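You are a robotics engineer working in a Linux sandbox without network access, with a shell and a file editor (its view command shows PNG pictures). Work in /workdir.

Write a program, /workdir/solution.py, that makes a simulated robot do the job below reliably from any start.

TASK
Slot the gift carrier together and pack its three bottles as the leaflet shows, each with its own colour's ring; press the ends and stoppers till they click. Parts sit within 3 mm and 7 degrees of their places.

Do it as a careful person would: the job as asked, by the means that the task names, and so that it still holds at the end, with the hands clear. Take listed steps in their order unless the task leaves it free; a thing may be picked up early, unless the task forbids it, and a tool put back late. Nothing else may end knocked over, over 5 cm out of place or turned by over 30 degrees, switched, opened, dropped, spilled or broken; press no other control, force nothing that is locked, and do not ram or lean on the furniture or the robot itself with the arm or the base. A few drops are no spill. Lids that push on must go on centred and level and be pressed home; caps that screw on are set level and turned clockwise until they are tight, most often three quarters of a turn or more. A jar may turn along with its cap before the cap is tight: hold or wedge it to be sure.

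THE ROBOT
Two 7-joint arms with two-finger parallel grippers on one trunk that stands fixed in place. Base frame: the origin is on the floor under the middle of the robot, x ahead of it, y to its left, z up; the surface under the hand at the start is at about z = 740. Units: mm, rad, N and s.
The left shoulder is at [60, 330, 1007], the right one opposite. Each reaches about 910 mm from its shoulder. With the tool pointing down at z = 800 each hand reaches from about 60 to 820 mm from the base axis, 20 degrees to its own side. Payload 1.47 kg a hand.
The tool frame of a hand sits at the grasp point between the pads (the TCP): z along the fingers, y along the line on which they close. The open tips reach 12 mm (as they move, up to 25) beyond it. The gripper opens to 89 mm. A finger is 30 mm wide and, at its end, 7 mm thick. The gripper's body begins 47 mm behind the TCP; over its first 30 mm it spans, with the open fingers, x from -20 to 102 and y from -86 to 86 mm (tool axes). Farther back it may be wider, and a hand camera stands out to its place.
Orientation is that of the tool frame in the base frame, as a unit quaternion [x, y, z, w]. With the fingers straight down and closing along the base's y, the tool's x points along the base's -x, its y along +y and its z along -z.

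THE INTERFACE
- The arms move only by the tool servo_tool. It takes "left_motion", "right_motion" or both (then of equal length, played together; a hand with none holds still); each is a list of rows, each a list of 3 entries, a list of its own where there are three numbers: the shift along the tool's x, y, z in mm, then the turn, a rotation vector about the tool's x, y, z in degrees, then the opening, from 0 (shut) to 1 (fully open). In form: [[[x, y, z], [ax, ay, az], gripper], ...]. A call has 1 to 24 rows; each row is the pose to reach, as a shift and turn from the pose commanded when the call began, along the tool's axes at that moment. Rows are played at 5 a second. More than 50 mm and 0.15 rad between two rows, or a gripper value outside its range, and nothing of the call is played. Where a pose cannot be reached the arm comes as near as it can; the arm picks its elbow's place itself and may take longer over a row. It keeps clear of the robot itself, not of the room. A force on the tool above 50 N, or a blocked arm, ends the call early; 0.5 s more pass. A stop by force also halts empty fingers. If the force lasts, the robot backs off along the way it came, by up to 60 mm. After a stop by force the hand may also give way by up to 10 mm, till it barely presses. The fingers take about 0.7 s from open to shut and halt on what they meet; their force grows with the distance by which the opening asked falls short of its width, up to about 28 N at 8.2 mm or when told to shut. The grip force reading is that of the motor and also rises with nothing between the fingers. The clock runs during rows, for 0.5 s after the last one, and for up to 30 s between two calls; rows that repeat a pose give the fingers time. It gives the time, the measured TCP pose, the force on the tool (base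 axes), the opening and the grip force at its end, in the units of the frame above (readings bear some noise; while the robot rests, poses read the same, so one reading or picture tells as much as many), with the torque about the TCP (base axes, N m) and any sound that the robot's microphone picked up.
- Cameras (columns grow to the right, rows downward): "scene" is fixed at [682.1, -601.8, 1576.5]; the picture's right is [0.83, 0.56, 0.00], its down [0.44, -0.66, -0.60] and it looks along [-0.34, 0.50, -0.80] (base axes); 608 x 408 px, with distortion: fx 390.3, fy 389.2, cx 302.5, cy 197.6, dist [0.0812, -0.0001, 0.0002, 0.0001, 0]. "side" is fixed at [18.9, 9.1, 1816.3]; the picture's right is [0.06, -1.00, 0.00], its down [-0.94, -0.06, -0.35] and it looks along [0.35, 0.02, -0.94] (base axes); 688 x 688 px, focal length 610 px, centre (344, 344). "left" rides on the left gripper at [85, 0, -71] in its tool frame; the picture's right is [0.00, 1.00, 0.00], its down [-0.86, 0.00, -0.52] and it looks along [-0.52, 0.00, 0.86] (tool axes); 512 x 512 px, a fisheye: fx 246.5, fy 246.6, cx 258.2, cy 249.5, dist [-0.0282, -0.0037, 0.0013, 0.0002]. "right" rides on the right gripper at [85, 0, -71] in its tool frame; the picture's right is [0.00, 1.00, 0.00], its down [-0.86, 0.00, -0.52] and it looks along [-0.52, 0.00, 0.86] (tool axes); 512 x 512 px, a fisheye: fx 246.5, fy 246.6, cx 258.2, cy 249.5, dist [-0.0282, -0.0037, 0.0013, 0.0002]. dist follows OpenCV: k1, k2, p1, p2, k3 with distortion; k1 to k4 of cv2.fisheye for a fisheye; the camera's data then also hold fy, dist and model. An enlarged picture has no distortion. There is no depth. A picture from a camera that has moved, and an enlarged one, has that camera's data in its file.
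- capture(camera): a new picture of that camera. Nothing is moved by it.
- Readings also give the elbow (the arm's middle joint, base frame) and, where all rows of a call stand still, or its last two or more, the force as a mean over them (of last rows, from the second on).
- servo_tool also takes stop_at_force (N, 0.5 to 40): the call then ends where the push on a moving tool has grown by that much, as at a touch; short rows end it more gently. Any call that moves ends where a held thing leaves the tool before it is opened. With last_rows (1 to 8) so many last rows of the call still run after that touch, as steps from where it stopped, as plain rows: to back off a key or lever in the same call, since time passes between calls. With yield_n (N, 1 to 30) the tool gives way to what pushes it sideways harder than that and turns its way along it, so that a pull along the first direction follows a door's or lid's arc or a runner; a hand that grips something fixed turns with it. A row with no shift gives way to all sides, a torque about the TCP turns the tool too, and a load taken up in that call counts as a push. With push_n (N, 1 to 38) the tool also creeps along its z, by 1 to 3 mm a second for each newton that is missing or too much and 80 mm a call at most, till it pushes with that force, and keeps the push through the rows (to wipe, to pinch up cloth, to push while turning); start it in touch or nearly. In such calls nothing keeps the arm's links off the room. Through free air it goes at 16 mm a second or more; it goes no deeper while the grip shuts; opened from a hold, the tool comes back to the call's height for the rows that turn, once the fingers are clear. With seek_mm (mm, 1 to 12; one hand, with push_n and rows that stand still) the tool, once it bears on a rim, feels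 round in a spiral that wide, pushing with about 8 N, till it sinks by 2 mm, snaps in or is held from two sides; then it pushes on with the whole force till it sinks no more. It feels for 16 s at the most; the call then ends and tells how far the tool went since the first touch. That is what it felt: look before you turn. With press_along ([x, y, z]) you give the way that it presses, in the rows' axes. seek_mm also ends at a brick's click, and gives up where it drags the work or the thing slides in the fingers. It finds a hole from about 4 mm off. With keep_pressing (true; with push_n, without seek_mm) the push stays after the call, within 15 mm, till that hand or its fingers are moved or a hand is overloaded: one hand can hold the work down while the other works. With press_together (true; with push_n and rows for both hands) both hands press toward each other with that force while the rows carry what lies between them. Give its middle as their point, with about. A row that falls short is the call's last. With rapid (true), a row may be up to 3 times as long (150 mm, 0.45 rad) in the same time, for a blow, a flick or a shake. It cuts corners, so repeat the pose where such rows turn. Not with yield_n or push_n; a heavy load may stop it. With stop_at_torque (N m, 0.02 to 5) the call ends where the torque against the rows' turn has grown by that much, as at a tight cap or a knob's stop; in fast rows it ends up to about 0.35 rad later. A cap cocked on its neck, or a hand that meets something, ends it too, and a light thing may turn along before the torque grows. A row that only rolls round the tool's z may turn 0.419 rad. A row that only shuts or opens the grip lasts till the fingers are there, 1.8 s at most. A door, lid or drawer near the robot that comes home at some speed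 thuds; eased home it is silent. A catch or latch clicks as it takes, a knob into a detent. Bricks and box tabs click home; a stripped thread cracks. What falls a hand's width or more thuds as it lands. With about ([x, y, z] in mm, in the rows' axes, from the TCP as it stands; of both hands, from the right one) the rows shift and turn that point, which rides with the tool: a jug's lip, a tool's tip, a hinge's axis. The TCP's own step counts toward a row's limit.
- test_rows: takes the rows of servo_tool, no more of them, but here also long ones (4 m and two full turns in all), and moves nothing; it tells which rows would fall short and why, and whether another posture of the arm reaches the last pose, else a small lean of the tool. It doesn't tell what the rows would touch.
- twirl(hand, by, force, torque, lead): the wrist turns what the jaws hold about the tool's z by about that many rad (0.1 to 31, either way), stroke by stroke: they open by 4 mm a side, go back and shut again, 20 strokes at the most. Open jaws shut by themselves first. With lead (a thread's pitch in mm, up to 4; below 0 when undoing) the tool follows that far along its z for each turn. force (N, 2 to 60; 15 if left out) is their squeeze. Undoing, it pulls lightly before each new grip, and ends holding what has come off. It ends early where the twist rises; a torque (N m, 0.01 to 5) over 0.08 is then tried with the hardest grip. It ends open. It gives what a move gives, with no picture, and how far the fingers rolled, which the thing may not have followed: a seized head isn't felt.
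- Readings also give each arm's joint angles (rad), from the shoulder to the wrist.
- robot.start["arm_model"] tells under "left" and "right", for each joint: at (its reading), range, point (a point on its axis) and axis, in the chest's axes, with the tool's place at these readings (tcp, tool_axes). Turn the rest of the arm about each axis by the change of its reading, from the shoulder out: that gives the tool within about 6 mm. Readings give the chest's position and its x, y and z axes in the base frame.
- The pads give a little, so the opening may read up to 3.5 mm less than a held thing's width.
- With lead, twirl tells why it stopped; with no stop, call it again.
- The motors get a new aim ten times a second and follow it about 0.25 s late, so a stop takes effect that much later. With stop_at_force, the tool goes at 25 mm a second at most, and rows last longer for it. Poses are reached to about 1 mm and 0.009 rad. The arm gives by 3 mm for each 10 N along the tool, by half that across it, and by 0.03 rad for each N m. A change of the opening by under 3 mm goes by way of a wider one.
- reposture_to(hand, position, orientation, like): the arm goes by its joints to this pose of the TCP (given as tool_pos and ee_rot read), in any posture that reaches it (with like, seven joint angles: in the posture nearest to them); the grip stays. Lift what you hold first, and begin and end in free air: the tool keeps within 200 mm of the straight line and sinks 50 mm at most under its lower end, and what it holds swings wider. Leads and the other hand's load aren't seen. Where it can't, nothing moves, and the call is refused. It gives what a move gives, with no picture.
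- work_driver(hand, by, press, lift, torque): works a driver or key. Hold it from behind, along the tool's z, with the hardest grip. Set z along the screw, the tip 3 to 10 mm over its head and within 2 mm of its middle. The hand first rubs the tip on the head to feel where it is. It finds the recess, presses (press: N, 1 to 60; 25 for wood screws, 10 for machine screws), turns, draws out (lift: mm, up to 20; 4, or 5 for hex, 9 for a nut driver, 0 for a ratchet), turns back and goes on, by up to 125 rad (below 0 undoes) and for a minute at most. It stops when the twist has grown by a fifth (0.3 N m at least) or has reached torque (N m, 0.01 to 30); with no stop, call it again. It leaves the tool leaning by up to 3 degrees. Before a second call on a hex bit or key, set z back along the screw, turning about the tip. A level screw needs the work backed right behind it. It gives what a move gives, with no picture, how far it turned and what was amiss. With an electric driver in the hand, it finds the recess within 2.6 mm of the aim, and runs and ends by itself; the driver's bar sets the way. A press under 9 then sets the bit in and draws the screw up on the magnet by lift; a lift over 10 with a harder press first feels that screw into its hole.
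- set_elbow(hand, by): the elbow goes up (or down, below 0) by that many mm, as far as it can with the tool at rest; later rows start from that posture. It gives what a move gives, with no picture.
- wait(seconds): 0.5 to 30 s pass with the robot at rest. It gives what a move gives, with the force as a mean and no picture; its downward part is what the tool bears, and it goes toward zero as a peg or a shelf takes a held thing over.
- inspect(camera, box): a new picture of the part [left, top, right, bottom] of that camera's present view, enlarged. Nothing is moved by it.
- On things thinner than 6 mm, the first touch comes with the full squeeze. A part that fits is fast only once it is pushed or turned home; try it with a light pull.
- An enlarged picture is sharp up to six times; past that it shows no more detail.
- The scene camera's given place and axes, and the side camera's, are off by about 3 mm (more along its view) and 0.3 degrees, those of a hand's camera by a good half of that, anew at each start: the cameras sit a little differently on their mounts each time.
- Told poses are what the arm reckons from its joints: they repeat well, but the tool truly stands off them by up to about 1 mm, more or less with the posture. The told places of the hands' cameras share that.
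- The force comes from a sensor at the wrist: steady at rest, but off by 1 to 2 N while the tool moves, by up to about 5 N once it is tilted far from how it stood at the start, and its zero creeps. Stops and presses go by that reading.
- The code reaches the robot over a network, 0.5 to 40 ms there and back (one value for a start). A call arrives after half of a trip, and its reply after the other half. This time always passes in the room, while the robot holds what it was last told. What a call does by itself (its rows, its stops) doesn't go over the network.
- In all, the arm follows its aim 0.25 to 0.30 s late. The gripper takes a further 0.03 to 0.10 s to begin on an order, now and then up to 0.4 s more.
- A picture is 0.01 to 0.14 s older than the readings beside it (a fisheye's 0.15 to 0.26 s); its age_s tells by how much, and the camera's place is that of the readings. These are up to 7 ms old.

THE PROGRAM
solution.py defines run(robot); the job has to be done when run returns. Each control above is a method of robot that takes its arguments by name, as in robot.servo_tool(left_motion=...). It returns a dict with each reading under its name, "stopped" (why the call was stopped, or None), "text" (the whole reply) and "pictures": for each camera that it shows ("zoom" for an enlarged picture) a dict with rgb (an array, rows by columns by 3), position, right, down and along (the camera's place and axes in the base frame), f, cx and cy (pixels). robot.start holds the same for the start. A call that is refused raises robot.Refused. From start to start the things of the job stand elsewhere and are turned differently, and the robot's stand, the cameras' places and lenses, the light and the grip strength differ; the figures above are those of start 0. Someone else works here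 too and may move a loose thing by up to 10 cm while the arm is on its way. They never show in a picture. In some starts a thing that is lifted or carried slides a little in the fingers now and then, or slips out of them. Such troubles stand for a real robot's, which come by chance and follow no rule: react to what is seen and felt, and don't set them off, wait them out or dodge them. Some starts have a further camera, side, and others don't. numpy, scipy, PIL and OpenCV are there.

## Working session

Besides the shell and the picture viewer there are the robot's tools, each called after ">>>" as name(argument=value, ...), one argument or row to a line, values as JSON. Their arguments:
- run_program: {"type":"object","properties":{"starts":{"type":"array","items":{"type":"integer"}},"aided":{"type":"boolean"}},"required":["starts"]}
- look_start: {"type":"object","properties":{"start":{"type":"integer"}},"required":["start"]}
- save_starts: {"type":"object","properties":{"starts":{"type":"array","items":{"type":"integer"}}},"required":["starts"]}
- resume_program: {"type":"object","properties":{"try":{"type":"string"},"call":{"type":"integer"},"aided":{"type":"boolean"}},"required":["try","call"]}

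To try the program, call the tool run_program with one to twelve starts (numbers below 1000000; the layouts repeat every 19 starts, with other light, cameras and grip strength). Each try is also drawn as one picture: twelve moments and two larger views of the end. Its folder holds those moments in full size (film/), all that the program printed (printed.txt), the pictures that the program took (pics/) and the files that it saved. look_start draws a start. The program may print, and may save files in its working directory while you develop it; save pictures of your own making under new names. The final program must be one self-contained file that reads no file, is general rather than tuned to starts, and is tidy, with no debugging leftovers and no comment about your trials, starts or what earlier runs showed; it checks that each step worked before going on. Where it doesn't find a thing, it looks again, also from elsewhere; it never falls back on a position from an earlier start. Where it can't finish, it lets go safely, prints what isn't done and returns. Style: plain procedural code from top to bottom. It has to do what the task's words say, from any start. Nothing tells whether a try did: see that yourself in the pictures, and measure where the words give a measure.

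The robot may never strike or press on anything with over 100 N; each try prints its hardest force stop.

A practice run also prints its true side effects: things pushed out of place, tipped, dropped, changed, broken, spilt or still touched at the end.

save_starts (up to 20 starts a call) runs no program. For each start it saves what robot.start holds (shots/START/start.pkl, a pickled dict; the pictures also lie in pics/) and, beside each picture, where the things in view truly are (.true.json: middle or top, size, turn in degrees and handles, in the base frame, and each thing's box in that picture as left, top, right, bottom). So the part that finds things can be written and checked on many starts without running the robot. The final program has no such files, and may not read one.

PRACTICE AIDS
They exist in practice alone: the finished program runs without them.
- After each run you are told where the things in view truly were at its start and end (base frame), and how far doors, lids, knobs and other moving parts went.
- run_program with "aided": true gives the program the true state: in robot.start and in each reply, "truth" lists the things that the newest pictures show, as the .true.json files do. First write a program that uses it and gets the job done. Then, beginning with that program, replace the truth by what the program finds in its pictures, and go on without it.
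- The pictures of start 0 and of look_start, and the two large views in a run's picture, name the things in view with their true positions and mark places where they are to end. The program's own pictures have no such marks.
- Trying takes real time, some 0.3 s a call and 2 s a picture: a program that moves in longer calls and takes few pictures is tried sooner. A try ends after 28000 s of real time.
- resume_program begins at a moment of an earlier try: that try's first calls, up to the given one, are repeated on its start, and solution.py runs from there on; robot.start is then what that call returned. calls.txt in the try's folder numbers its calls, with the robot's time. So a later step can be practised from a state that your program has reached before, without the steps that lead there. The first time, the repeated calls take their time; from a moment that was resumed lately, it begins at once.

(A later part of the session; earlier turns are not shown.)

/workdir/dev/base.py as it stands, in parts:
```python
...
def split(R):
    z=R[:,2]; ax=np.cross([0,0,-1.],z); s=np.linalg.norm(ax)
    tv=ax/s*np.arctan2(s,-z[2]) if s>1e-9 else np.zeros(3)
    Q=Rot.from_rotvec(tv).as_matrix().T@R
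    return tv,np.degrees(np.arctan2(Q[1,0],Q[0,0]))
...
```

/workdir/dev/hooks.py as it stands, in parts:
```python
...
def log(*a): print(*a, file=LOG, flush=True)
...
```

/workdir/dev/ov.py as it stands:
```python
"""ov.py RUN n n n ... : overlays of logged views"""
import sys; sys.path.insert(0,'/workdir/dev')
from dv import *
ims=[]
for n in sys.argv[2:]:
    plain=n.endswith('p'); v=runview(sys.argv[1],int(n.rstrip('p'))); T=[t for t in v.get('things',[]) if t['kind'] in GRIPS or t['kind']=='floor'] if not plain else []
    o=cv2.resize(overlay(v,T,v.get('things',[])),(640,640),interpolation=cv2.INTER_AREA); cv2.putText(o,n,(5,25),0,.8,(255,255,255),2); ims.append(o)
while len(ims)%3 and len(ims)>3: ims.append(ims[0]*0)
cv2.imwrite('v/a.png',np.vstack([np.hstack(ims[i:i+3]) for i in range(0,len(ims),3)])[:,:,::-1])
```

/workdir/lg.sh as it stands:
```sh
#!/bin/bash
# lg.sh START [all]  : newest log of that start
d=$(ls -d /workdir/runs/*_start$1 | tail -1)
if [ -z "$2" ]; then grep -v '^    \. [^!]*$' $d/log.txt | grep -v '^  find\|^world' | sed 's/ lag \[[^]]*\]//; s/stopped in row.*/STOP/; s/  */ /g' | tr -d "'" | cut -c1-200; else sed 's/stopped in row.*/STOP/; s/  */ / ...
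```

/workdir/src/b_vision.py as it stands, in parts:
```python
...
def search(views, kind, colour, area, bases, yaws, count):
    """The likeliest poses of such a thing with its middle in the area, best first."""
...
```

```bash
cd /workdir && ./lg.sh 159 | sed -n '/STEP green peg \[-106.6 0. \] right tilt -27 at \[-9. 0. 30.\] turn 285/,$p' | grep -v "STOP$" | cut -c1-150 | awk '/feel/{printf "%s;", $0; next} {print ""; printf "%s", $0}' | head -100
```

```text
STEP green peg [-106.6 0. ] right tilt -27 at [-9. 0. 30.] turn 285 open 29.0 drop 11.5 cost 15.0 1227
 elbow left 16 [-68.0, 357.0, 1275.2]
 see v132 peg 1 met 0.86 share 0.95 (601.0,-127.3,740.0) [ 0.6 0.7 -0.2 0. -0. 0. ] err [-0. -0.3 -0.5]
 see v133 peg 1 met 0.87 share 0.55 (600.9,-128.0,741.9) [-0.1 -0.7 2. 0. 0. 0. ] err [-0.1 -1. 1.4]
 see v135 floor 18 met 0.90 share 1.00 (572.6,14.4,740.4,90.2) [ 1.6 0.1 0.4 -0. 0. -0.5] err [0.6 0.4 0.4]
 see v136 floor 18 met 0.86 share 1.00 (572.4,15.0,740.4,90.2) [ 0.7 0.2 0.2 -0.1 0. 0.1] err [0.3 1. 0.4]
 see v136 bar 1 met 0.86 share 0.75 (572.2,16.1,932.3,-89.7) [ 0. -0.1 -0. 0. -0. 0.2] err [0.2 1.1 0.3]
 held v136 peg [0.94 0.9 0.83 0.36 0.83] [-0. 0.3 0.1 -0.1 -0. 0.1] err [-0.7 0. 1.5] feel [0. 0.] [ 0.05 -0.03 -2.43]; feel [-0.25 0. ] [ 0.25 0.17 -0.43]; feel [-1. -0.25] [-0.82 -0.36 -0.34]; feel [-0.25 1.25] [-0.77 0.81 -2.33];
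 see v137 floor 18 met 0.83 share 0.96 (571.9,15.2,740.3,90.3) [ 0.2 0.5 0.1 -0.1 0. 0.1] err [-0.1 1.2 0.3]
 see v137 bar 1 met 0.91 share 0.82 (571.8,17.7,932.6,-89.6) [-1.3 -0. 0.4 0. -0.1 0.1] err [-0.3 -0.3 0.6]
 held v137 peg [0.96 0.89 0.89 0.49 0.87] [-0.2 0. 0.1 -0. -0.1 0. ] err [-0.4 -0.5 0.6] tilt 2 feel [0. 0.] [-0.54 0.05 0.24]; feel [0.5 0. ] [-0.1 0.37 -0.96]; feel [ 0.75 -0.5 ] [ 0.12 -0.52 0.43]; feel [1.25 0.25] [ 1.97 0.38 -2.55]; feel [0.25 1.5 ] [ 0.2 2.3 -2.46];
 see v138 floor 18 met 0.86 share 0.96 (572.1,15.7,740.3,90.3) [ 0.4 -0.2 0.1 -0.1 0.1 0. ] err [0.1 0.7 0.3]
 see v138 bar 1 met 0.91 share 0.79 (571.5,18.5,932.7,-89.5) [-0.4 -0.4 0.1 0. -0. 0. ] err [-0.5 -0.5 0.7]
 held v138 peg [0.94 0.88 0.89 0.44 0.87] [-0.1 0. 0.1 0. -0. -0. ] err [-0.1 -0.1 1.2] tilt 1 feel [0. 0.] [ 0.23 -0.37 0.74]; feel [-0.25 0.5 ] [-0.72 0.38 -0.57]; feel [0.75 0.5 ] [0.05 0.24 0.62]; feel [1.25 0.5 ] [ 0.46 0.44 -0.78]; feel [-0.5 -1.25] [-0.06 -1.32 -1.35];
 see v139 floor 18 met 0.93 share 1.00 (571.8,15.6,740.2,90.3) [-0.1 0.3 0.1 -0. 0. 0. ] err [-0.2 0.6 0.2]
 see v139 bar 1 met 0.94 share 0.78 (571.3,18.2,932.6,-89.5) [ 0.1 -0. -0. -0. 0. 0.1] err [-0.7 0.2 0.6]
 held v139 peg [0.97 0.92 0.87 0.37 0.87] [-0.1 0. 0. 0. -0. 0. ] err [-1. -0.6 0.8] feel [0. 0.] [-0.52 -0.72 0.03]; feel [0.25 0.25] [0.01 0.33 0.11]; feel [ 0.75 -0.25] [ 0.96 -0.42 -0.06]; feel [-0.75 0.75] [-0.43 0.39 -1.37]; feel [1. 1.25] [ 1.31 0.85 -0.95];
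 held v140 peg [0.98 0.94 0.87 0.44 0.89] [ 0. -0.1 -0. 0.1 0.1 -0. ] err [-0.9 0.8 1.4] tilt 3 feel [0. 0.] [ 0.33 -0.66 5.22];
 see v141 peg 1 met 0.93 share 0.29 (601.5,-129.0,741.6) [ 0.9 0.7 -0.4 0. -0. 0. ] err [0.5 1. 1.1]
 CARRIER [0.63 0.63 0.37 0.4 0.28 0.27 0.24] (571.9,14.2,740.3,90.5)
STEP green peg [-106.6 0. ] right tilt -27 at [-9. 0. 30.] turn 0 open 29.0 drop 11.5 cost 12.5 1406
 elbow right 18 [221.0, -351.0, 1256.0]
 see v144 peg 1 met 0.87 share 0.94 (601.0,-131.0,741.2) [ 1.9 -1. -0.4 -0. 0. -0. ] err [ 0. -1. 0.7]
 see v145 peg 1 met 0.86 share 0.55 (601.4,-131.2,742.2) [ 0.3 0.4 1. 0. 0. -0. ] err [ 0.4 -1.2 1.7]
 see v147 floor 18 met 0.90 share 1.00 (572.6,14.6,740.3,90.2) [ 0.4 -0.7 0.2 -0.1 -0. -0.3] err [ 0.6 -0.4 0.3]
 see v148 floor 18 met 0.91 share 0.96 (572.5,14.5,740.1,90.8) [-0.1 0.2 -0.1 -0.1 0. 0.6] err [ 0.5 -0.5 0.1]
 see v148 bar 1 met 0.95 share 0.74 (571.8,17.0,932.5,-88.9) [ 0.1 -0.1 -0. 0. 0. 0.1] err [-0.2 0. 0.5]
 held v148 peg [0.94 0.89 0.88 0.37 0.65] [ 0. 0. 0.2 0. -0. -0. ] err [ 0.1 -0.8 1.3] tilt 1 feel [0. 0.] [-0.05 -0.79 -0.18]; feel [0. 0.5] [-0.31 0.66 -2.66]; feel [0.75 0.25] [ 0.55 -0.12 -1.76]; feel [-1.25 -0.25] [-0.92 0.07 -1.98]; feel [1. 1.] [ 1.01 1.59 -2.57];
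 see v149 floor 18 met 0.92 share 1.00 (572.2,15.2,740.2,90.3) [ 0.6 0.2 0.2 -0.1 0. -0.5] err [0.2 0.2 0.2]
 see v149 bar 1 met 0.95 share 0.74 (571.6,17.5,932.6,-89.3) [ 0.2 -0. -0. 0. 0. 0. ] err [-0.4 0.5 0.6]
 held v149 peg [0.97 0.91 0.88 0.4 0.88] [-0.1 0.1 0.1 -0. -0. 0. ] err [-0.6 -0.2 1.4] tilt 1 feel [0. 0.] [-0.07 0.05 -0.23]; feel [ 0.25 -0.25] [-0.13 0.19 -0.05]; feel [ 0.5 -0.75] [-0.04 -0.61 0.15]; feel [1.25 0.25] [ 1.18 0.31 -1.85]; feel [-1.5 0.25] [-2.07 0.36 -1.54];
 see v150 floor 18 met 0.90 share 0.96 (572.4,15.7,740.4,90.2) [ 0.6 -0.2 0.2 -0.1 0. -0.1] err [0.4 0.7 0.4]
 see v150 bar 1 met 0.93 share 0.75 (571.5,18.0,932.7,-89.5) [ 0.1 -0.2 -0. 0. 0. -0. ] err [-0.5 1. 0.7]
 held v150 peg [0.92 0.89 0.83 0.39 0.87] [-0. 0.1 -0. -0. 0.1 0. ] err [0.2 0.2 1.7] tilt 4 feel [0. 0.] [ 0.11 -0.49 -2.26]; feel [0. 0.5] [-0.25 1.23 -2.14]; feel [-0.25 0. ] [-0.87 -0.06 -0.05]; feel [1. 0.25] [ 1.02 0.56 -2.25];
 see v151 floor 18 met 0.88 share 0.98 (572.3,15.3,740.1,90.2) [-0.5 0.1 -0.1 -0.1 -0. 0.1] err [0.2 0.3 0.1]
 see v151 bar 1 met 0.94 share 0.79 (571.4,16.7,932.3,-89.5) [ 0.6 -0.1 -0.1 0. 0. -0.1] err [-0.6 0.7 0.3]
 held v151 peg [0.94 0.91 0.86 0.39 0.89] [-0.1 0. -0. -0. 0.1 0. ] err [-0. -0.3 1.4] tilt 3 feel [0. 0.] [ 0.57 -0.24 -0.71]; feel [-0.5 0.25] [-0.52 1.16 -2.34]; feel [-0.5 -0.25] [-0.18 0.53 -1.72]; feel [-0.5 -0.75] [-0.66 -0.7 -1.71]; feel [1.25 0.5 ] [ 0.17 0.15 -1.64];
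 held v152 peg [0.98 0.94 0.87 0.43 0.91] [-0.1 -0. -0. 0. 0.1 -0. ] err [ 0.3 -0.3 0.8] tilt 2 feel [0. 0.] [-0.17 0.32 4.55];
 see v153 peg 1 met 0.94 share 0.23 (602.7,-130.5,742.3) [-0.3 0.5 0.1 0. -0. -0. ] err [0.7 1.5 1.8]
 CARRIER [0.61 0.61 0.4 0.38 0.28 0.27 0.25] (571.4,14.3,740.4,90.4)
STEP green peg [-106.6 0. ] right tilt -14 at [-7. 0. 26.] turn 345 open 21.0 drop 11.5 cost 11.1 1540
 see v156 peg 1 met 0.88 share 0.95 (602.7,-131.5,742.0) [ 1. -0.2 -0.3 0. 0. -0. ] err [0.7 0.5 1.5]
 see v157 peg 1 met 0.91 share 0.76 (602.4,-131.4,741.5) [-0.2 -0.2 -0.5 0. 0. -0. ] err [0.4 0.6 1. ]
 see v159 floor 18 met 0.86 share 1.00 (572.6,14.7,740.6,90.4) [ 0.4 -1.1 0.4 -0.2 0.1 -0. ] err [ 0.5 -0.3 0.6]
 see v160 floor 18 met 0.91 share 1.00 (572.9,15.9,740.3,90.0) [ 1.1 -0.3 0. -0.1 0. -0.4] err [0.8 0.9 0.3]
 see v160 bar 1 met 1.00 share 0.79 (571.7,17.8,932.6,-89.7) [-0.3 -0.1 0. 0. -0. -0. ] err [-0.3 0.9 0.6]
 held v160 peg [0.93 0.85 0.85 0.39 0.8 ] [-0.2 0.1 -0. -0. -0. 0. ] err [-0.2 0.4 1.1] tilt 1 feel [0. 0.] [-0.36 0.22 0.28]; feel [ 0.5 -0.25] [ 0.33 -0.25 0.17]; feel [0.5 1. ] [ 0.05 1.22 -0.82]; feel [-0.5 -1. ] [-0.16 -0.48 -1.22]; feel [1.5 0. ] [ 1.14 -0.23 1.08];
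 see v161 floor 18 met 0.93 share 1.00 (572.7,15.9,739.9,90.0) [ 0. 0.2 -0.2 -0.1 -0. -0. ] err [ 0.7 0.9 -0.1]
 see v161 bar 1 met 1.01 share 0.78 (571.7,17.9,932.2,-89.8) [-0.1 -0. 0. -0. -0. -0. ] err [0.7 0.9 0.2]
 held v161 peg [0.93 0.86 0.85 0.45 0.73] [-0.2 0.2 0. -0.1 -0.1 0. ] err [-0.9 0.2 0.5] tilt 2 feel [0. 0.] [ 0.23 0.83 -0.83]; feel [ 0. -0.5] [-0.3 -0.53 0.47]; feel [ 0.75 -0.25] [ 0.81 -0.16 0.37]; feel [-1. 0.5] [-0.68 0.54 -1.43]; feel [ 0. -1.5] [-0.25 -1.51 -2.23];
 see v162 floor 18 met 0.93 share 1.00 (572.7,16.1,740.0,89.8) [ 0.2 0. 0. -0. 0. -0.1] err [0.7 1.1 0. ]
 see v162 bar 1 met 1.00 share 0.73 (571.8,18.5,932.3,-89.9) [-0.3 -0. 0. -0. -0. 0. ] err [-0.3 0.5 0.3]
 held v162 peg [0.92 0.86 0.86 0.42 0.76] [-0.1 0. 0.1 -0. -0.1 0. ] err [-0.3 0.3 0.5] tilt 2 feel [0. 0.] [-0.34 -0.08 0.95]; feel [0.5 0. ] [ 0.73 -0.27 0.95]; feel [0. 1.] [0.32 1.2 1.15]; feel [-0.75 -0.75] [-0.3 0.27 -0.56]; feel [-0.25 -1.5 ] [-0.71 -0.41 -0.35];
 see v163 floor 18 met 0.91 share 1.00 (572.8,16.3,740.2,89.9) [ 0.2 -0.1 0.1 -0.1 0. 0.1] err [0.8 1.3 0.2]
 see v163 bar 1 met 0.97 share 0.80 (571.7,19.2,932.5,-89.7) [-0.4 -0.1 0.1 0. -0. 0.1] err [-0.3 0.2 0.5]
 held v163 peg [0.89 0.87 0.89 0.49 0.75] [ 0.8 0.1 -0.6 -0. -3.8 0. ] err [0.1 0.2 0.9] tilt 5 feel [0. 0.] [ 0.26 -0.14 0.57]; feel [-0.5 0.25] [-0.38 0.76 -0.65]; feel [-0.5 -0.75] [-0.23 0.16 0.65]; feel [-0.25 -1.25] [-0.35 -0.66 0.66]; feel [1.5 0.25] [ 1.31 -0.02 -1.64];
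 held v164 peg [0.91 0.91 0.88 0.39 0.85] [-0.7 -0.1 0.5 0. 3.3 -0. ] err [-0.2 1.3 0.5] tilt 3 feel [0. 0.] [-0.02 0.11 5.37];
 see v165 peg 1 met 0.95 share 0.42 (602.7,-130.8,741.6) [-0.7 -0.3 0.2 -0. -0. -0. ] err [-0.3 1.2 1.1]
 CARRIER [0.65 0.65 0.45 0.37 0.38 0.28 0.27] (572.5,13.9,740.4,90.5)
STEP green peg [-106.6 0. ] right tilt -14 at [-7. 0. 26.] turn 0 open 29.0 drop 11.5 cost 12.1 1744
 elbow right 32 [184.0, -259.1, 1268.1]
 see v168 peg 1 met 0.86 share 0.94 (602.9,-133.6,741.2) [ 2.8 0.2 -0.5 -0. 0. -0. ] err [-0.1 -1.6 0.7]
 see v169 peg 1 met 0.87 share 0.68 (602.8,-133.7,742.1) [ 0.1 -0.1 0.9 -0. 0. -0. ] err [-0.2 -1.7 1.6]
 see v171 floor 18 met 0.85 share 1.00 (572.5,14.9,740.1,90.3) [ 1. -0.1 -0.1 -0.1 0. -0.1] err [ 0.5 -0.1 0.1]
 see v172 floor 18 met 0.94 share 1.00 (572.2,15.6,739.8,90.1) [ 0.7 0.3 -0.3 -0. 0. -0.3] err [ 0.2 0.6 -0.2]
 see v172 bar 1 met 1.00 share 0.80 (571.2,18.5,932.2,-89.6) [-0.2 0.1 0. -0. -0. -0. ] err [ 0.2 -0.5 0.2]
 held v172 peg [0.92 0.86 0.83 0.43 0.63] [ 0.1 0.4 0.3 -0.2 -0. 0.1] err [-0.8 -1.6 1.7] tilt 1 feel [0. 0.] [ 0.3 0.47 -1.85]; feel [-0.25 -0.5 ] [ 0.01 -0.38 -0.65]; feel [-1. 0.25] [-0.58 0.24 -2.76]; feel [ 1.25 -0.5 ] [ 1.51 -0.88 -2.55];
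 see v173 floor 18 met 0.93 share 1.00 (572.5,15.6,739.5,90.0) [ 0.1 -0.3 -0.4 -0.1 -0.1 -0. ] err [ 0.5 0.6 -0.5]
 see v173 bar 1 met 0.92 share 0.75 (571.5,18.0,931.9,-89.7) [ 0.3 0. -0. -0. 0. -0. ] err [ 0.5 0. -0.1]
 held v173 peg [0.82 0.87 0.74 0.36 0.81] [-1.4 0.1 1.1 -0. 7.9 0. ] err [ 0. -0. 0.3] tilt 10 feel [0. 0.] [-0.07 -0.07 -1.47]; feel [0.25 0.25] [-0.16 0.77 -0.36]; feel [ 0.5 -0.75] [ 0.63 -0.43 -0.36]; feel [-1. -0.5] [-1.54 -0.39 -0.57]; feel [1.25 0.75] [ 1.15 0.92 -2.55];
 see v174 floor 18 met 0.93 share 0.99 (572.2,15.7,739.4,90.2) [ 0.1 0.4 -0.3 -0.1 -0. 0.1] err [ 0.2 0.7 -0.6]
 see v174 bar 1 met 0.92 share 0.74 (571.2,18.3,931.9,-89.6) [-0. 0.1 0. -0. 0. -0. ] err [ 0.2 0.3 -0.1]
 held v174 peg [0.89 0.87 0.83 0.4 0.81] [-0.1 0. -0.1 -0. 0.1 0. ] err [-0.8 -0.6 0.5] tilt 5 feel [0. 0.] [ 0.37 -0. -2.67]; feel [-0.5 0. ] [ 0.15 0.09 -2.57];
 see v175 floor 18 met 0.93 share 1.00 (572.4,15.8,739.5,90.1) [ 0.1 -0.2 -0.3 -0.1 -0. -0.1] err [ 0.4 0.8 -0.5]
 see v175 bar 1 met 0.93 share 0.71 (571.5,18.3,931.9,-89.7) [ 0.1 -0. 0. -0. 0. 0. ] err [-0.5 0.3 -0.1]
 held v175 peg [0.89 0.86 0.78 0.39 0.63] [-0. 0. -0. 0. 0.1 -0. ] err [-0.8 0.3 0.6] tilt 5 feel [0. 0.] [ 0.24 -0.13 -0.85]; feel [-0.5 0.25] [-0.37 -0.02 -1.27]; feel [0.25 1. ] [-0.58 0.81 -1.35]; feel [1.25 0.25] [ 1.39 0.13 -2.54]; feel [-0.25 -1.25] [-0.13 -1.1 -1.76];
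 held v176 peg [0.85 0.92 0.83 0.35 0.84] [-0.9 -0.1 0.4 0. 6.6 -0. ] err [-0.3 -1.6 1. ] tilt 9 feel [0. 0.] [ 0.17 -0.03 4.72];
 see v177 peg 1 met 0.98 share 0.61 (602.9,-133.7,741.5) [ 0.3 -0.2 -0.6 -0. 0. -0. ] err [-1.1 -0.7 1. ]
 elbow right 39 [-65.9, -387.9, 1270.0]
 CARRIER [0.62 0.63 0.36 0.38 0.27 0.27 0.23] (571.9,14.6,740.2,90.3)
STEP green peg [-106.6 0. ] right tilt -14 at [-7. 0. 26.] turn 30 open 29.0 drop 11.5 cost 12.5 1981
 see v180 peg 1 met 0.86 share 0.97 (604.1,-133.9,741.2) [ 0.1 1.2 -0.3 -0. 0. 0. ] err [ 0.1 -0.9 0.7]
 see v181 peg 1 met 0.86 share 0.73 (603.7,-134.0,741.6) [ 0.2 -0.4 0.4 -0. 0. 0. ] err [-0.3 -1. 1.1]
 see v183 floor 18 met 0.86 share 1.00 (572.0,15.3,740.3,90.4) [ 0.7 -0.1 0.2 -0.1 0. 0.1] err [-0. 0.3 0.3]
 see v184 floor 18 met 0.94 share 1.00 (572.9,15.5,739.8,90.0) [ 0.2 -0.9 -0.3 -0.1 -0.1 -0.4] err [ 0.9 0.5 -0.2]
 see v184 bar 1 met 0.99 share 0.80 (571.9,17.6,932.2,-89.8) [ 0.2 0. -0. -0. 0. -0.1] err [-0.1 0.6 0.2]
 held v184 peg [0.92 0.85 0.83 0.43 0.77] [-0.3 0.2 -0. -0.1 -0. 0. ] err [-0. -0.6 0.7] feel [0. 0.] [ 0.02 0.65 -1.71]; feel [ 0. -0.5] [ 0.61 -0.56 -0.11]; feel [-0.75 -0.25] [-0.81 -0.36 -1.61]; feel [1. 0.75] [ 0.62 1.2 -2.01]; feel [-1.25 0.75] [-1.08 0.99 -1.81];
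 see v185 floor 18 met 0.91 share 1.00 (572.3,15.8,739.7,90.1) [ 0.4 0.6 -0.2 -0. 0. 0.1] err [ 0.3 0.8 -0.3]
 see v185 bar 1 met 0.98 share 0.76 (571.6,18.5,932.2,-89.6) [-0.3 0.2 0.1 -0. -0. 0.1] err [-0.4 -0.4 0.2]
 held v185 peg [0.93 0.85 0.85 0.44 0.75] [-0.1 0.2 0.1 -0.1 -0. 0. ] err [-0.9 -0.7 1.4] feel [0. 0.] [0.2 0.1 0.16]; feel [-0.5 -0.25] [-0.06 -0.79 -1.64]; feel [-0.75 0.5 ] [-1.06 0.41 -0.75]; feel [0.75 0.75] [ 1.11 1. -2.44]; feel [ 1.25 -0.75] [ 0.25 -0.8 -1.64];
 see v186 floor 18 met 0.92 share 1.00 (572.6,15.9,739.6,90.0) [ 0. -0.3 -0.3 -0.1 -0. -0.1] err [ 0.6 0.8 -0.4]
 see v186 bar 1 met 0.98 share 0.82 (571.9,18.2,932.0,-89.7) [ 0.2 0. -0. -0. 0. -0. ] err [-0.1 0.2 0. ]
 held v186 peg [0.93 0.86 0.8 0.4 0.71] [ 0.1 0. 0.1 -0. 0.1 0. ] err [-0.4 0.3 0.5] tilt 4 feel [0. 0.] [ 0.15 0.15 -2.61]; feel [-0.5 -0.25] [-0.71 -0.63 -0.5 ]; feel [0.75 0. ] [-0.2 0.27 -1.59]; feel [ 1. -0.5] [1.05 0.07 4.81];
 home? 11.3 False
 CHECK True
 see v187 floor 19 met 0.78 share 1.00 (572.5,15.1,739.7,90.2) [-0.8 0.1 -0.1 -0. -0. 0.2] err [ 0.5 0.1 -0.3]
 see v187 peg 1 met 0.87 share 0.80 (572.6,-90.4,925.5) [ 1.2 -0.3 -0.8 0. 0.1 -0. ] err [-0.4 0.6 -1. ]
 elbow right 56 [-66.0, -397.0, 1268.0]
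 CARRIER [0.62 0.62 0.39 0.37 0.28 0.26 0.23] (572.0,14.7,740.0,90.4)
```

```bash
cd /workdir && ./lg.sh 159 all | sed -n '/STEP green peg \[-106.6 0. \] right tilt -27 at \[-9. 0. 30.\] turn 285/,$p' | sed -n 14,62p | cut -c1-170; cat dev/hooks.py | grep -n "def logcall" -A14; grep -n "" runs/042_start159/calls.txt | sed -n '935,940p' | cut -c1-400
```

```text
 . 926 r n7 force=6 [ 572.5 -93.2 1000. ] lag [0. 0.2 0.3 0.3 0.1 0.1] F [-0.2 -0.1 -0.5] w 12.7 g 27.5
 see v136 floor 18 met 0.86 share 1.00 (572.4,15.0,740.4,90.2) [ 0.7 0.2 0.2 -0.1 0. 0.1] err [0.3 1. 0.4]
 see v136 bar 1 met 0.86 share 0.75 (572.2,16.1,932.3,-89.7) [ 0. -0.1 -0. 0. -0. 0.2] err [0.2 1.1 0.3]
 held v136 peg [0.94 0.9 0.83 0.36 0.83] [-0. 0.3 0.1 -0.1 -0. 0.1] err [-0.7 0. 1.5]
 . 927 r n2 [572.8 -92.4 996.3] lag [-0.3 0.1 0.2 0. 0.1 -0. ] F [ 0.1 -0.3 0. ] w 12.7 g 28.1
 . 928 r n5 force=3.0 [572.9 -92.7 995.8] lag [-3.3 -0. -6.7 0. 0.1 -0. ] F [ 0. -0.4 -0.5] w 12.7 g 28.1 ! STOP
 feel [0. 0.] [ 0.05 -0.03 -2.43]
 . 929 r n1 [573. -92.7 996.8] lag [-0.2 -0.1 -0.4 0. 0. -0. ] F [ 0.1 -0.4 -0.3] w 12.7 g 27.8
 . 930 r n2 [573. -92.7 996.8] lag [-0. -0.1 -0.5 0. 0.1 -0. ] F [ 0.1 0.1 -0.4] w 12.7 g 27.8
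 . 931 r n5 force=3.0 [573.1 -92.9 993.8] lag [-2.1 -0.2 -4.9 0. 0.1 -0. ] F [ 0.1 -0.3 0.1] w 12.7 g 28.0 ! STOP
 feel [-0.25 0. ] [ 0.25 0.17 -0.43]
 . 932 r n1 [573.4 -92. 995.7] lag [-0.5 -0.3 1. 0. 0. -0. ] F [ 0.2 -0.1 -0.4] w 12.7 g 27.9
 . 933 r n2 [572.4 -91.7 996.7] lag [-0.2 0.3 -0.3 0. 0.1 -0. ] F [ 0.2 -0.2 -0.4] w 12.7 g 28.0
 . 934 r n5 force=3.0 [572.5 -91.9 993.7] lag [-2.2 0.1 -4.8 0.1 -0. -0. ] F [0.2 0.1 0. ] w 12.7 g 27.6 ! STOP
 feel [-1. -0.25] [-0.82 -0.36 -0.34]
 . 935 r n1 [572.8 -90.7 995.7] lag [-0.8 -0.3 1.1 -0.1 0.1 0. ] F [ 0. -0.1 -0.7] w 12.7 g 27.7
 . 936 r n2 [573.9 -92.7 995.9] lag [ 0.4 0.3 0.3 0. 0.1 -0. ] F [ 0.2 0. -0.4] w 12.7 g 27.7
 . 937 r n6 force=3.0 [573.8 -91.8 995.7] lag [-4. 0.3 -6.3 -0.1 0.2 0. ] F [-0.4 -0.2 -0.1] w 12.7 g 27.8 ! STOP
 feel [-0.25 1.25] [-0.77 0.81 -2.33]
 . 938 r n1 [574. -91.8 995.8] lag [ 0.3 -0.2 0.5 0.2 -0.2 -0. ] F [-0.6 0. -0.4] w 12.7 g 28.1
 . 939 r n3 force=6 [ 572.8 -93.2 1000. ] lag [ 0.6 0.1 0.1 0.2 -0.4 -0. ] F [ 0. 0. -0.4] w 12.7 g 27.9
 see v137 floor 18 met 0.83 share 0.96 (571.9,15.2,740.3,90.3) [ 0.2 0.5 0.1 -0.1 0. 0.1] err [-0.1 1.2 0.3]
 see v137 bar 1 met 0.91 share 0.82 (571.8,17.7,932.6,-89.6) [-1.3 -0. 0.4 0. -0.1 0.1] err [-0.3 -0.3 0.6]
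 held v137 peg [0.96 0.89 0.89 0.49 0.87] [-0.2 0. 0.1 -0. -0.1 0. ] err [-0.4 -0.5 0.6] tilt 2
 . 940 r n2 [573.2 -91.9 997.1] lag [ 0.6 -0.4 -0.5 -0. -0. 0.2] F [ 0.3 -0.1 -0.5] w 12.7 g 27.6
 . 941 r n2 [573.3 -91.7 997.2] lag [ 0.8 -0.7 -0.6 -0. -0.2 0.1] F [ 0.1 0. -0.6] w 12.7 g 27.9
 . 942 r n2 [572.7 -90.7 997.1] lag [ 0. -0.4 -0.1 -0. 0. 0.1] F [ 0.2 -1.3 -0.6] w 12.7 g 27.9
 . 943 r n2 [572.7 -90.7 997.1] lag [-0.4 -0.2 0.2 -0. 0. 0.1] F [ 0.2 -0.9 -0.6] w 12.7 g 27.8
 . 945 r n5 force=3.0 [572.9 -90.7 993.7] lag [-2.4 -0.3 -4. -0. 0. 0.1] F [-0.1 -0.2 0.4] w 12.7 g 28.1 ! STOP
 feel [0. 0.] [-0.54 0.05 0.24]
 . 946 r n1 [572.4 -90.7 996.8] lag [ 0.1 0.5 0.1 0. -0. -0. ] F [ 0. -0.3 -0.9] w 12.7 g 28.2
 . 946 r n2 [573.4 -92.1 996.7] lag [ 0.5 -0.6 0. 0. -0.2 0.2] F [ 0.1 0. -0.5] w 12.7 g 27.7
 . 947 r n2 [572.3 -91.9 996.9] lag [ 0.3 0.1 -0.2 -0. 0. 0.1] F [ 0.2 -0.2 -0.7] w 12.7 g 27.8
 . 948 r n2 [572.4 -91.9 996.9] lag [ 0.4 0.5 -0.2 -0. 0. 0.1] F [ 0.1 -0.1 -0.6] w 12.7 g 28.0
 . 949 r n2 [573.6 -91.3 996.8] lag [-0.1 -0.3 0.1 -0. -0.1 0.1] F [-0.1 0.1 -0.8] w 12.7 g 28.3
 . 951 r n6 force=3.0 [573.3 -91.2 994.9] lag [-2.9 0. -5.3 -0.1 -0. 0.1] F [-0.6 -0.1 -0.8] w 12.7 g 27.9 ! STOP
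 feel [0.5 0. ] [-0.1 0.37 -0.96]
 . 951 r n1 [573.6 -91.2 997.3] lag [-0.2 -0.3 -0.3 0.1 0.1 -0. ] F [-0.1 -0.2 -0.5] w 12.7 g 27.9
 . 952 r n2 [572.2 -91.6 997.1] lag [-0.4 0.1 0. -0.2 -0.1 -0.3] F [-0.2 0. -0.8] w 12.7 g 27.5
 . 953 r n2 [572.9 -92.9 997.2] lag [ 0.4 -0.5 -0.5 -0.2 -0.2 -0.2] F [ 0.1 -0.2 -0.6] w 12.7 g 28.0
 . 954 r n2 [571.7 -92.5 997. ] lag [ 0.8 0.4 -0.3 -0.1 -0. -0.2] F [ 0.2 -0.4 -0.8] w 12.7 g 28.0
 . 955 r n2 [572.1 -91.3 997. ] lag [-0.1 0.5 0.1 -0.1 -0.1 -0.1] F [ 0.5 -0.2 -0.4] w 12.7 g 27.8
 . 956 r n5 force=3.0 [572.4 -91.5 993.5] lag [-2. 0.1 -4. -0.1 -0.1 -0.1] F [ 0.1 -0.2 0.1] w 12.7 g 28.1 ! STOP
 feel [ 0.75 -0.5 ] [ 0.12 -0.52 0.43]
 . 957 r n1 [572.3 -91.6 996.8] lag [ 0.2 0.1 0.1 0.1 0.1 -0. ] F [-0.1 -0.1 -0.6] w 12.7 g 28.0
 . 958 r n2 [573.1 -92.1 997. ] lag [-0.3 -0.1 0.1 0.4 -0. -0.1] F [ 0.1 -0.4 -0.5] w 12.7 g 28.3
 . 959 r n2 [572.6 -93.1 997. ] lag [ 0.3 0. -0.2 0.3 -0. -0.1] F [-0.2 -0.3 -0.5] w 12.7 g 27.6
 . 960 r n2 [573. -91.9 997.2] lag [-0.4 -0.3 -0.1 0.2 -0. -0.1] F [ 0.3 0.1 -0.6] w 12.7 g 28.5
 . 961 r n2 [572.7 -93.2 997. ] lag [ 0.5 -0.3 -0.2 0.2 -0. -0. ] F [ 0.2 0.1 -0.8] w 12.7 g 28.3
8:def logcall(cell, h, rows, limits, lag):
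9-    r = cell['reply']; x = [l[:110] for l in r['text'].split('\n') if l and not l.startswith(('left_', 'right_', 'chest', 'clock', 'left joints', 'right joints'))]
10-    log(f"    . {r['clock']:.0f} {h[0]} n{len(rows)}", *[f'{k[-5:]}={v}' for k, v in limits.items()], np.array(r[h + '_tool_pos']), 'lag', lag.round(1), 'F', np.array(r[h + '_force']), 'w', r[h + '_grip_width'], 'g', r[h + '_grip_force'], *(['!'] + x if x else []))
11-def keepview(v, w):
12-    VIEWS.append(dict({k: v[k] for k in ('hand', 'tool', 'pose', 'focal', 'centre', 'dist', 'model', 'table')}, w=w)); v['n'] = len(VIEWS) - 1
13-    pickle.dump(VIEWS, open('views.pkl', 'wb'))
14-def shot(cell, v, tag=''):
15-    VIEWS[v['n']]['things'] = [dict(t) for t in cell['things']]; VIEWS[v['n']]['tag'] = tag; VIEWS[v['n']]['table'] = v['table']
16-    pickle.dump(VIEWS, open('views.pkl', 'wb'))
17-def told(cell, t):
18-    L = [u for u in cell['reply'].get('truth', []) if u['name'].endswith(t['kind'])]
19-    if not L: return ''
20-    m = middle_of(t)[0]; u = min(L, key=lambda u: np.linalg.norm(m - u['centre']))
21-    return 'err ' + str((m - u['centre']).round(1)) + (f" tilt {u['tilt']}" if u['tilt'] else '')
22-def devheld(cell, hand):
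935:935 1441.7 s servo_tool
936:936 1442.7 s servo_tool
937:937 1443.6 s servo_tool
938:938 1444.6 s servo_tool
939:939 1445.5 s servo_tool
940:940 1446.9 s servo_tool
```

```bash
cd /workdir && cat > dev/t50.py <<'EOF'
import re,glob,sys,numpy as np
for d in sorted(glob.glob('runs/03[3689]_start*')+glob.glob('runs/04[2-9]_start*')):
    try: L=open(d+'/log.txt').read().split('\n')
    except: continue
    out=[];cur=None;fl=None
    for l in L:
        if l.startswith('STEP'):
            cur=None
            m=re.match(r'STEP green peg \[ *(-?[\d.]+)',l)
            if m: cur=dict(x=float(m[1]),off=[],feels=[],hand=l.split(']')[1].split()[0],tilt=re.search(r'tilt (-?\d+)',l)[1]); out.append(cur)
        if cur is None: continue
        m=re.match(r' *see v\d+ (floor|bar) \d+ .*?\(([-\d.]+),([-\d.]+),([-\d.]+),([-\d.]+)',l)
        if m:
            p=np.array([float(m[2]),float(m[3])]);a=np.radians(float(m[5]))
            if m[1]=='floor': fl=(p,np.array([np.cos(a),np.sin(a)]))
            else: cur['off'].append(round(float((p-fl[0])@fl[1]*np.sign(cur['x'])),1))
        m=re.match(r' *feel \[.*\] \[(.*)\]',l)
        if m: cur['feels'].append(round(float(m[1].split()[2]),1))
    print(d[5:],' | '.join(f"{c['hand'][0]}{c['tilt']} off {c['off'][:3]} {c['feels'][:6]}" for c in out[:3]))
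EOF
python3 dev/t50.py | cut -c1-170
```

```text
033_start114 l0 off [0.9] [5.2] | l0 off [-0.4, 0.6] [5.1]
033_start115 l0 off [-0.2] [5.3] | l0 off [0.8, 0.5] [-0.6, -0.9, 5.3]
033_start116 l0 off [-0.1] [5.2] | l0 off [0.3, -0.1] [5.0]
033_start117 l0 off [-0.3] [5.2] | l27 off [0.6, 1.7] [5.2]
033_start120 
033_start121 
033_start122 l14 off [0.3] [-0.3, 5.1] | l-14 off [0.5, 0.1] [4.6]
033_start123 r0 off [0.3] [-0.6, 5.3] | r0 off [0.6, 1.3] [5.1]
033_start126 r0 off [1.3] [4.8] | r0 off [-0.3, 0.1] [-0.0, -0.2, 4.7]
033_start127 l0 off [0.9] [-0.4, 4.6] | l0 off [-0.0, 0.1] [-0.3, -0.2, 5.2]
033_start131 l14 off [0.7] [4.4] | l0 off [0.3, 1.2] [4.4]
033_start132 
036_start115 l0 off [0.1] [5.3] | l0 off [0.5, 0.5] [5.9]
036_start116 l0 off [0.3] [5.3] | l0 off [0.3, -0.2] [0.1, 3.9]
036_start121 l14 off [-0.1] [5.0] | r50 off [1.1, 0.7] [5.3]
036_start132 l0 off [0.2] [5.5] | l0 off [0.3, -0.1] [-1.3, 4.4]
036_start45 l14 off [0.2] [4.4] | r-27 off [0.1, -0.4, -0.6] [-1.8, -1.4, -1.7, -1.8, -1.1, 0.1]
036_start48 l0 off [] [] | l-14 off [0.1] [-1.3, -1.3, 4.8] | r0 off [1.2, 2.6] [0.2, 3.9]
036_start49 l0 off [1.5] [5.1] | l-14 off [-0.5, -1.2] [-0.1, 4.4]
036_start50 r0 off [0.4] [4.8] | r0 off [0.6, 0.3] [5.4]
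038_start140 
038_start141 l14 off [0.8] [4.8] | l-14 off [-0.2, -0.3] [5.5]
038_start142 r0 off [0.3] [5.3] | r0 off [0.1, 1.8] [-1.5, -1.9, 5.1]
038_start145 
038_start146 l0 off [-0.0] [5.2] | l0 off [0.8, -0.1] [4.9]
038_start147 l14 off [1.1] [4.6] | l14 off [-0.5, -0.4] [5.3]
038_start150 l14 off [0.5] [-0.1, 4.8] | l0 off [0.2, -0.3] [5.1]
038_start151 l0 off [-0.2] [-0.3, 5.2] | l0 off [0.9, 0.5] [-0.6, 5.0]
038_start152 l0 off [1.0] [5.2] | l0 off [-0.7, -0.2] [-0.0, 5.2]
038_start153 
038_start154 l0 off [-1.0] [-0.5, 5.3] | l0 off [1.1, 0.5] [4.6]
038_start155 
039_start114 l0 off [0.6] [1.8, 1.9, 1.6, 1.7, 2.9] | l0 off [0.2, 1.1] [-0.6, 4.6]
039_start121 l14 off [0.0, 0.3] [-1.1, -1.7, -1.3, -1.4, -2.5, -1.1] | r-14 off [0.7, 0.7] [5.1]
039_start140 l14 off [0.7] [5.1] | r-14 off [0.3, -0.6] [-1.4, 5.3]
039_start145 r0 off [0.7] [5.1] | r0 off [-0.1, 0.6] [-0.3, 0.2, 4.8]
039_start153 l0 off [0.3] [4.2] | l0 off [0.1, -0.3] [4.7]
039_start155 l0 off [0.0] [0.2, -0.1, 0.6, 5.0] | l38 off [0.3, 0.8] [5.1]
042_start156 l0 off [0.7] [4.7] | l0 off [] []
042_start157 l0 off [0.6] [4.8] | r0 off [-0.7, -0.3] [-0.5, 4.8]
042_start158 l0 off [0.8] [4.3] | r0 off [-0.3, 0.1] [5.2]
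042_start159 l14 off [1.2] [4.8] | r-27 off [-1.1, -2.5, -2.8] [-2.4, -0.4, -0.3, -2.3, 0.2, -1.0] | r-27 off [-2.5, -2.3, -2.3] [-0.2, -2.7, -1.8, -2.0, -2.6, -0.2]
042_start160 l14 off [0.5] [5.5] | l-14 off [0.6, 0.5] [5.0]
042_start161 r0 off [0.1] [4.7] | r0 off [0.7, 0.3] [5.0]
042_start162 l0 off [0.5] [-0.1, 0.1, 5.0] | l-14 off [0.2, 1.2] [-0.8, 5.2]
042_start163 l0 off [-0.4] [4.7] | l-14 off [1.1, 1.3] [4.9]
042_start164 r0 off [0.4] [-0.9, 5.5] | r0 off [0.4, 0.3] [4.6]
042_start165 l0 off [0.7] [-0.1, 4.5] | l0 off [-0.1, -0.9] [-1.3, 4.9]
042_start169 l14 off [0.6] [5.1] | l0 off [0.4, 0.8] [4.7]
042_start170 l0 off [-0.3] [5.0] | l0 off [0.9, 1.0] [4.9]
```

```bash
cd /workdir && python3 dev/ov.py 042_start159 136 138p 149p 161p 175 186 && for r in 039_start121 036_start45 039_start114; do echo $r; grep -v '^    \. ' runs/$r/log.txt | sed -n '/STEP green peg/,$p' | grep "STEP\|feel\|held\| bar " | sed 's/  */ /g' | cut -c1-130 | awk '/feel/{printf "%s;", $0; next} {print ""; printf "%s", $0}' | head -14; echo; done
```

```text
039_start121

STEP green peg [106.6 0. ] left tilt 14 at [ 7. 0. 26.] turn 330 open 29.0 drop 11.5 cost 8.6 1063
 see v143 bar 1 met 1.00 share 1.00 (571.0,14.0,931.9,-89.5) [-0.1 0.1 -0. 0. -0. -0.1] err [ 1. -1. -0.1]
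 held v143 peg [0.98 0.9 0.86 0.46 0.84] [-0.2 0.2 -0.1 -0.1 -0. -0. ] err [ 0.5 -0.8 0.5] tilt 1 feel [0. 0.] [ 0.32 -0.12 -1.1 ]; feel [-0.5 0.25] [ 0.09 -0.44 -1.69]; feel [-0.5 0.75] [-0.84 0.95 -1.29]; feel [0.75 1. ] [ 0.58 1.06 -1.4 ]; feel [-1.25 -0.5 ] [-1.12 -0.82 -2.49];
 see v144 bar 1 met 0.96 share 1.00 (571.0,14.7,932.1,-89.2) [-0.4 -0.2 -0. 0. -0. 0.1] err [ 1. -1.3 0.1]
 held v144 peg [0.96 0.89 0.86 0.47 0.83] [-0.1 0. 0. -0.1 -0. -0. ] err [ 0.8 -0.9 0.6] feel [0. 0.] [-0.01 -0.21 -1.08]; feel [0. 0.5] [-0.23 0.44 5.02];
STEP green peg [-106.6 0. ] right tilt -14 at [-7. 0. 26.] turn 270 open 21.0 drop 11.5 cost 13.7 1113
 see v150 bar 1 met 1.01 share 0.71 (569.8,15.7,931.3,-89.8) [ 0.5 0.1 -0.1 -0. 0. 0.1] err [-0.2 -0.3 -0.7]
 held v150 peg [0.88 0.79 0.78 0.38 0.54] [-0.1 -0.1 0. 0. -0. -0. ] err [-0.1 -0.5 -0.4] feel [0. 0.] [0.14 0.11 5.06];
 see v153 bar 1 met 0.80 share 1.00 (569.4,15.3,931.5,-89.8) [-0.6 -0.1 0.1 -0.1 0. 0. ] err [-0.6 -0.7 -0.5]
036_start45

STEP green peg [106.6 0. ] left tilt 14 at [ 7. 0. 26.] turn 330 open 29.0 drop 11.5 cost 8.6 1176
 see v137 bar 1 met 1.00 share 1.00 (571.3,16.1,932.1,90.1) [-0.2 -0.1 -0. -0. 0. -0.1] err [1.3 0.1 0.1]
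 held v137 peg [0.93 0.86 0.4 0.83 0.86] [-0.3 -0. -0.1 0.1 -0. 0. ] err [ 0.1 -0.2 -0.2] tilt 1 feel [0. 0.] [-0.34 -0.38 4.39];
STEP green peg [-106.6 0. ] right tilt -27 at [-9. 0. 30.] turn 285 open 29.0 drop 11.5 cost 12.5 1211
 see v143 bar 1 met 0.99 share 0.85 (569.7,16.7,931.8,89.3) [-0.1 -0. -0.1 0. -0. 0.1] err [-0.3 0.7 -0.2]
 held v143 peg [0.92 0.81 0.41 0.57 0.87] [-0. -0.1 0.1 0.1 -0. -0.1] err [-0.5 -0.8 0.3] tilt 2 feel [0. 0.] [ 0.17 -0.05 -1.78]; feel [-0.5 0. ] [ 0.2 -0.32 -1.38]; feel [-0.75 0.5 ] [-0.57 0.27 -1.67]; feel [0.5 1.25] [ 0.19 0.74 -1.78]; feel [-0.75 -1.25] [-0.94 -1.11 -1.09];
 see v144 bar 1 met 0.99 share 0.85 (569.0,17.4,931.7,89.3) [ 0.4 0.2 0.1 0. 0. -0.1] err [-0.1 -0.6 -0.3]
 held v144 peg [0.96 0.81 0.4 0.58 0.89] [-0.2 0.1 0. 0. -0. -0. ] err [-0.1 -0.3 0.4] tilt 1 feel [0. 0.] [0.11 0.09 0.1 ]; feel [-0.25 -0.25] [ 0.11 -0.11 0.2 ]; feel [-1. 0.] [-0.61 -0.03 -1.41]; feel [0.25 1.25] [ 0.04 1.23 -0.88]; feel [ 0.5 -1.25] [ 0.22 -1.27 -2.31];
 see v145 bar 1 met 1.00 share 0.79 (569.3,17.7,931.8,89.5) [ 0.2 -0.1 0.1 0. 0. 0.1] err [ 0.3 -0.2 -0.2]
 held v145 peg [0.94 0.85 0.32 0.85 0.88] [-0.2 0.2 0. -0.1 -0.1 0.1] err [-0.1 -0.5 0.4] tilt 1 feel [0. 0.] [-0.24 0.14 -1.05]; feel [ 0.5 -0.25] [ 0.51 -0.09 4.63];
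 see v148 bar 1 met 0.81 share 0.99 (569.9,17.1,932.4,89.5) [-0.1 0.3 0.1 -0. 0. 0. ] err [0.9 0.1 0.4]
039_start114

STEP green peg [106.6 0. ] left tilt 0 at [ 0. 0. 23.] turn 330 open 29.0 drop 11.5 cost 5.8 857
 see v123 bar 1 met 1.01 share 0.94 (338.8,81.6,932.0,99.1) [ 0.3 -0.1 -0.1 0. 0. -0.1] err [-0.2 -0.4 0. ]
 held v123 peg [0.77 0.78 0.83 0.48 0.4 ] [-0.2 0.1 3.7 -0.1 -1. -0. ] err [-1.4 -2.3 -3.7] tilt 3 feel [0. 0.] [ 0.65 -0.63 1.77]; feel [-0.25 0.25] [-0.06 -0.16 1.87]; feel [-0.25 0.75] [-0.72 0.99 1.57]; feel [0.75 0.75] [0.71 0.89 1.67]; feel [-1. -0.75] [-1.61 -0.32 2.87];
STEP green peg [-106.6 0. ] left tilt 0 at [ 0. 0. 23.] turn 210 open 29.0 drop 11.5 cost 6.6 902
 see v129 bar 1 met 1.02 share 0.94 (338.5,82.8,931.6,98.6) [-0.3 0.1 -0. -0. -0. -0. ] err [ 0.5 0.8 -0.4]
 held v129 peg [0.89 0.84 0.8 0.48 0.8 ] [-0.2 -0. -0.1 0. -0. -0. ] err [-0. 1.3 -0.9] tilt 1 feel [0. 0.] [ 0.6 0.14 -0.56]; feel [-0.5 0. ] [-0.05 -0.1 4.64];
 see v132 bar 1 met 0.89 share 1.00 (337.0,81.5,931.1,98.9) [ 0.1 0.2 -0.1 0.1 -0. -0. ] err [-1. -0.5 -0.9]
```

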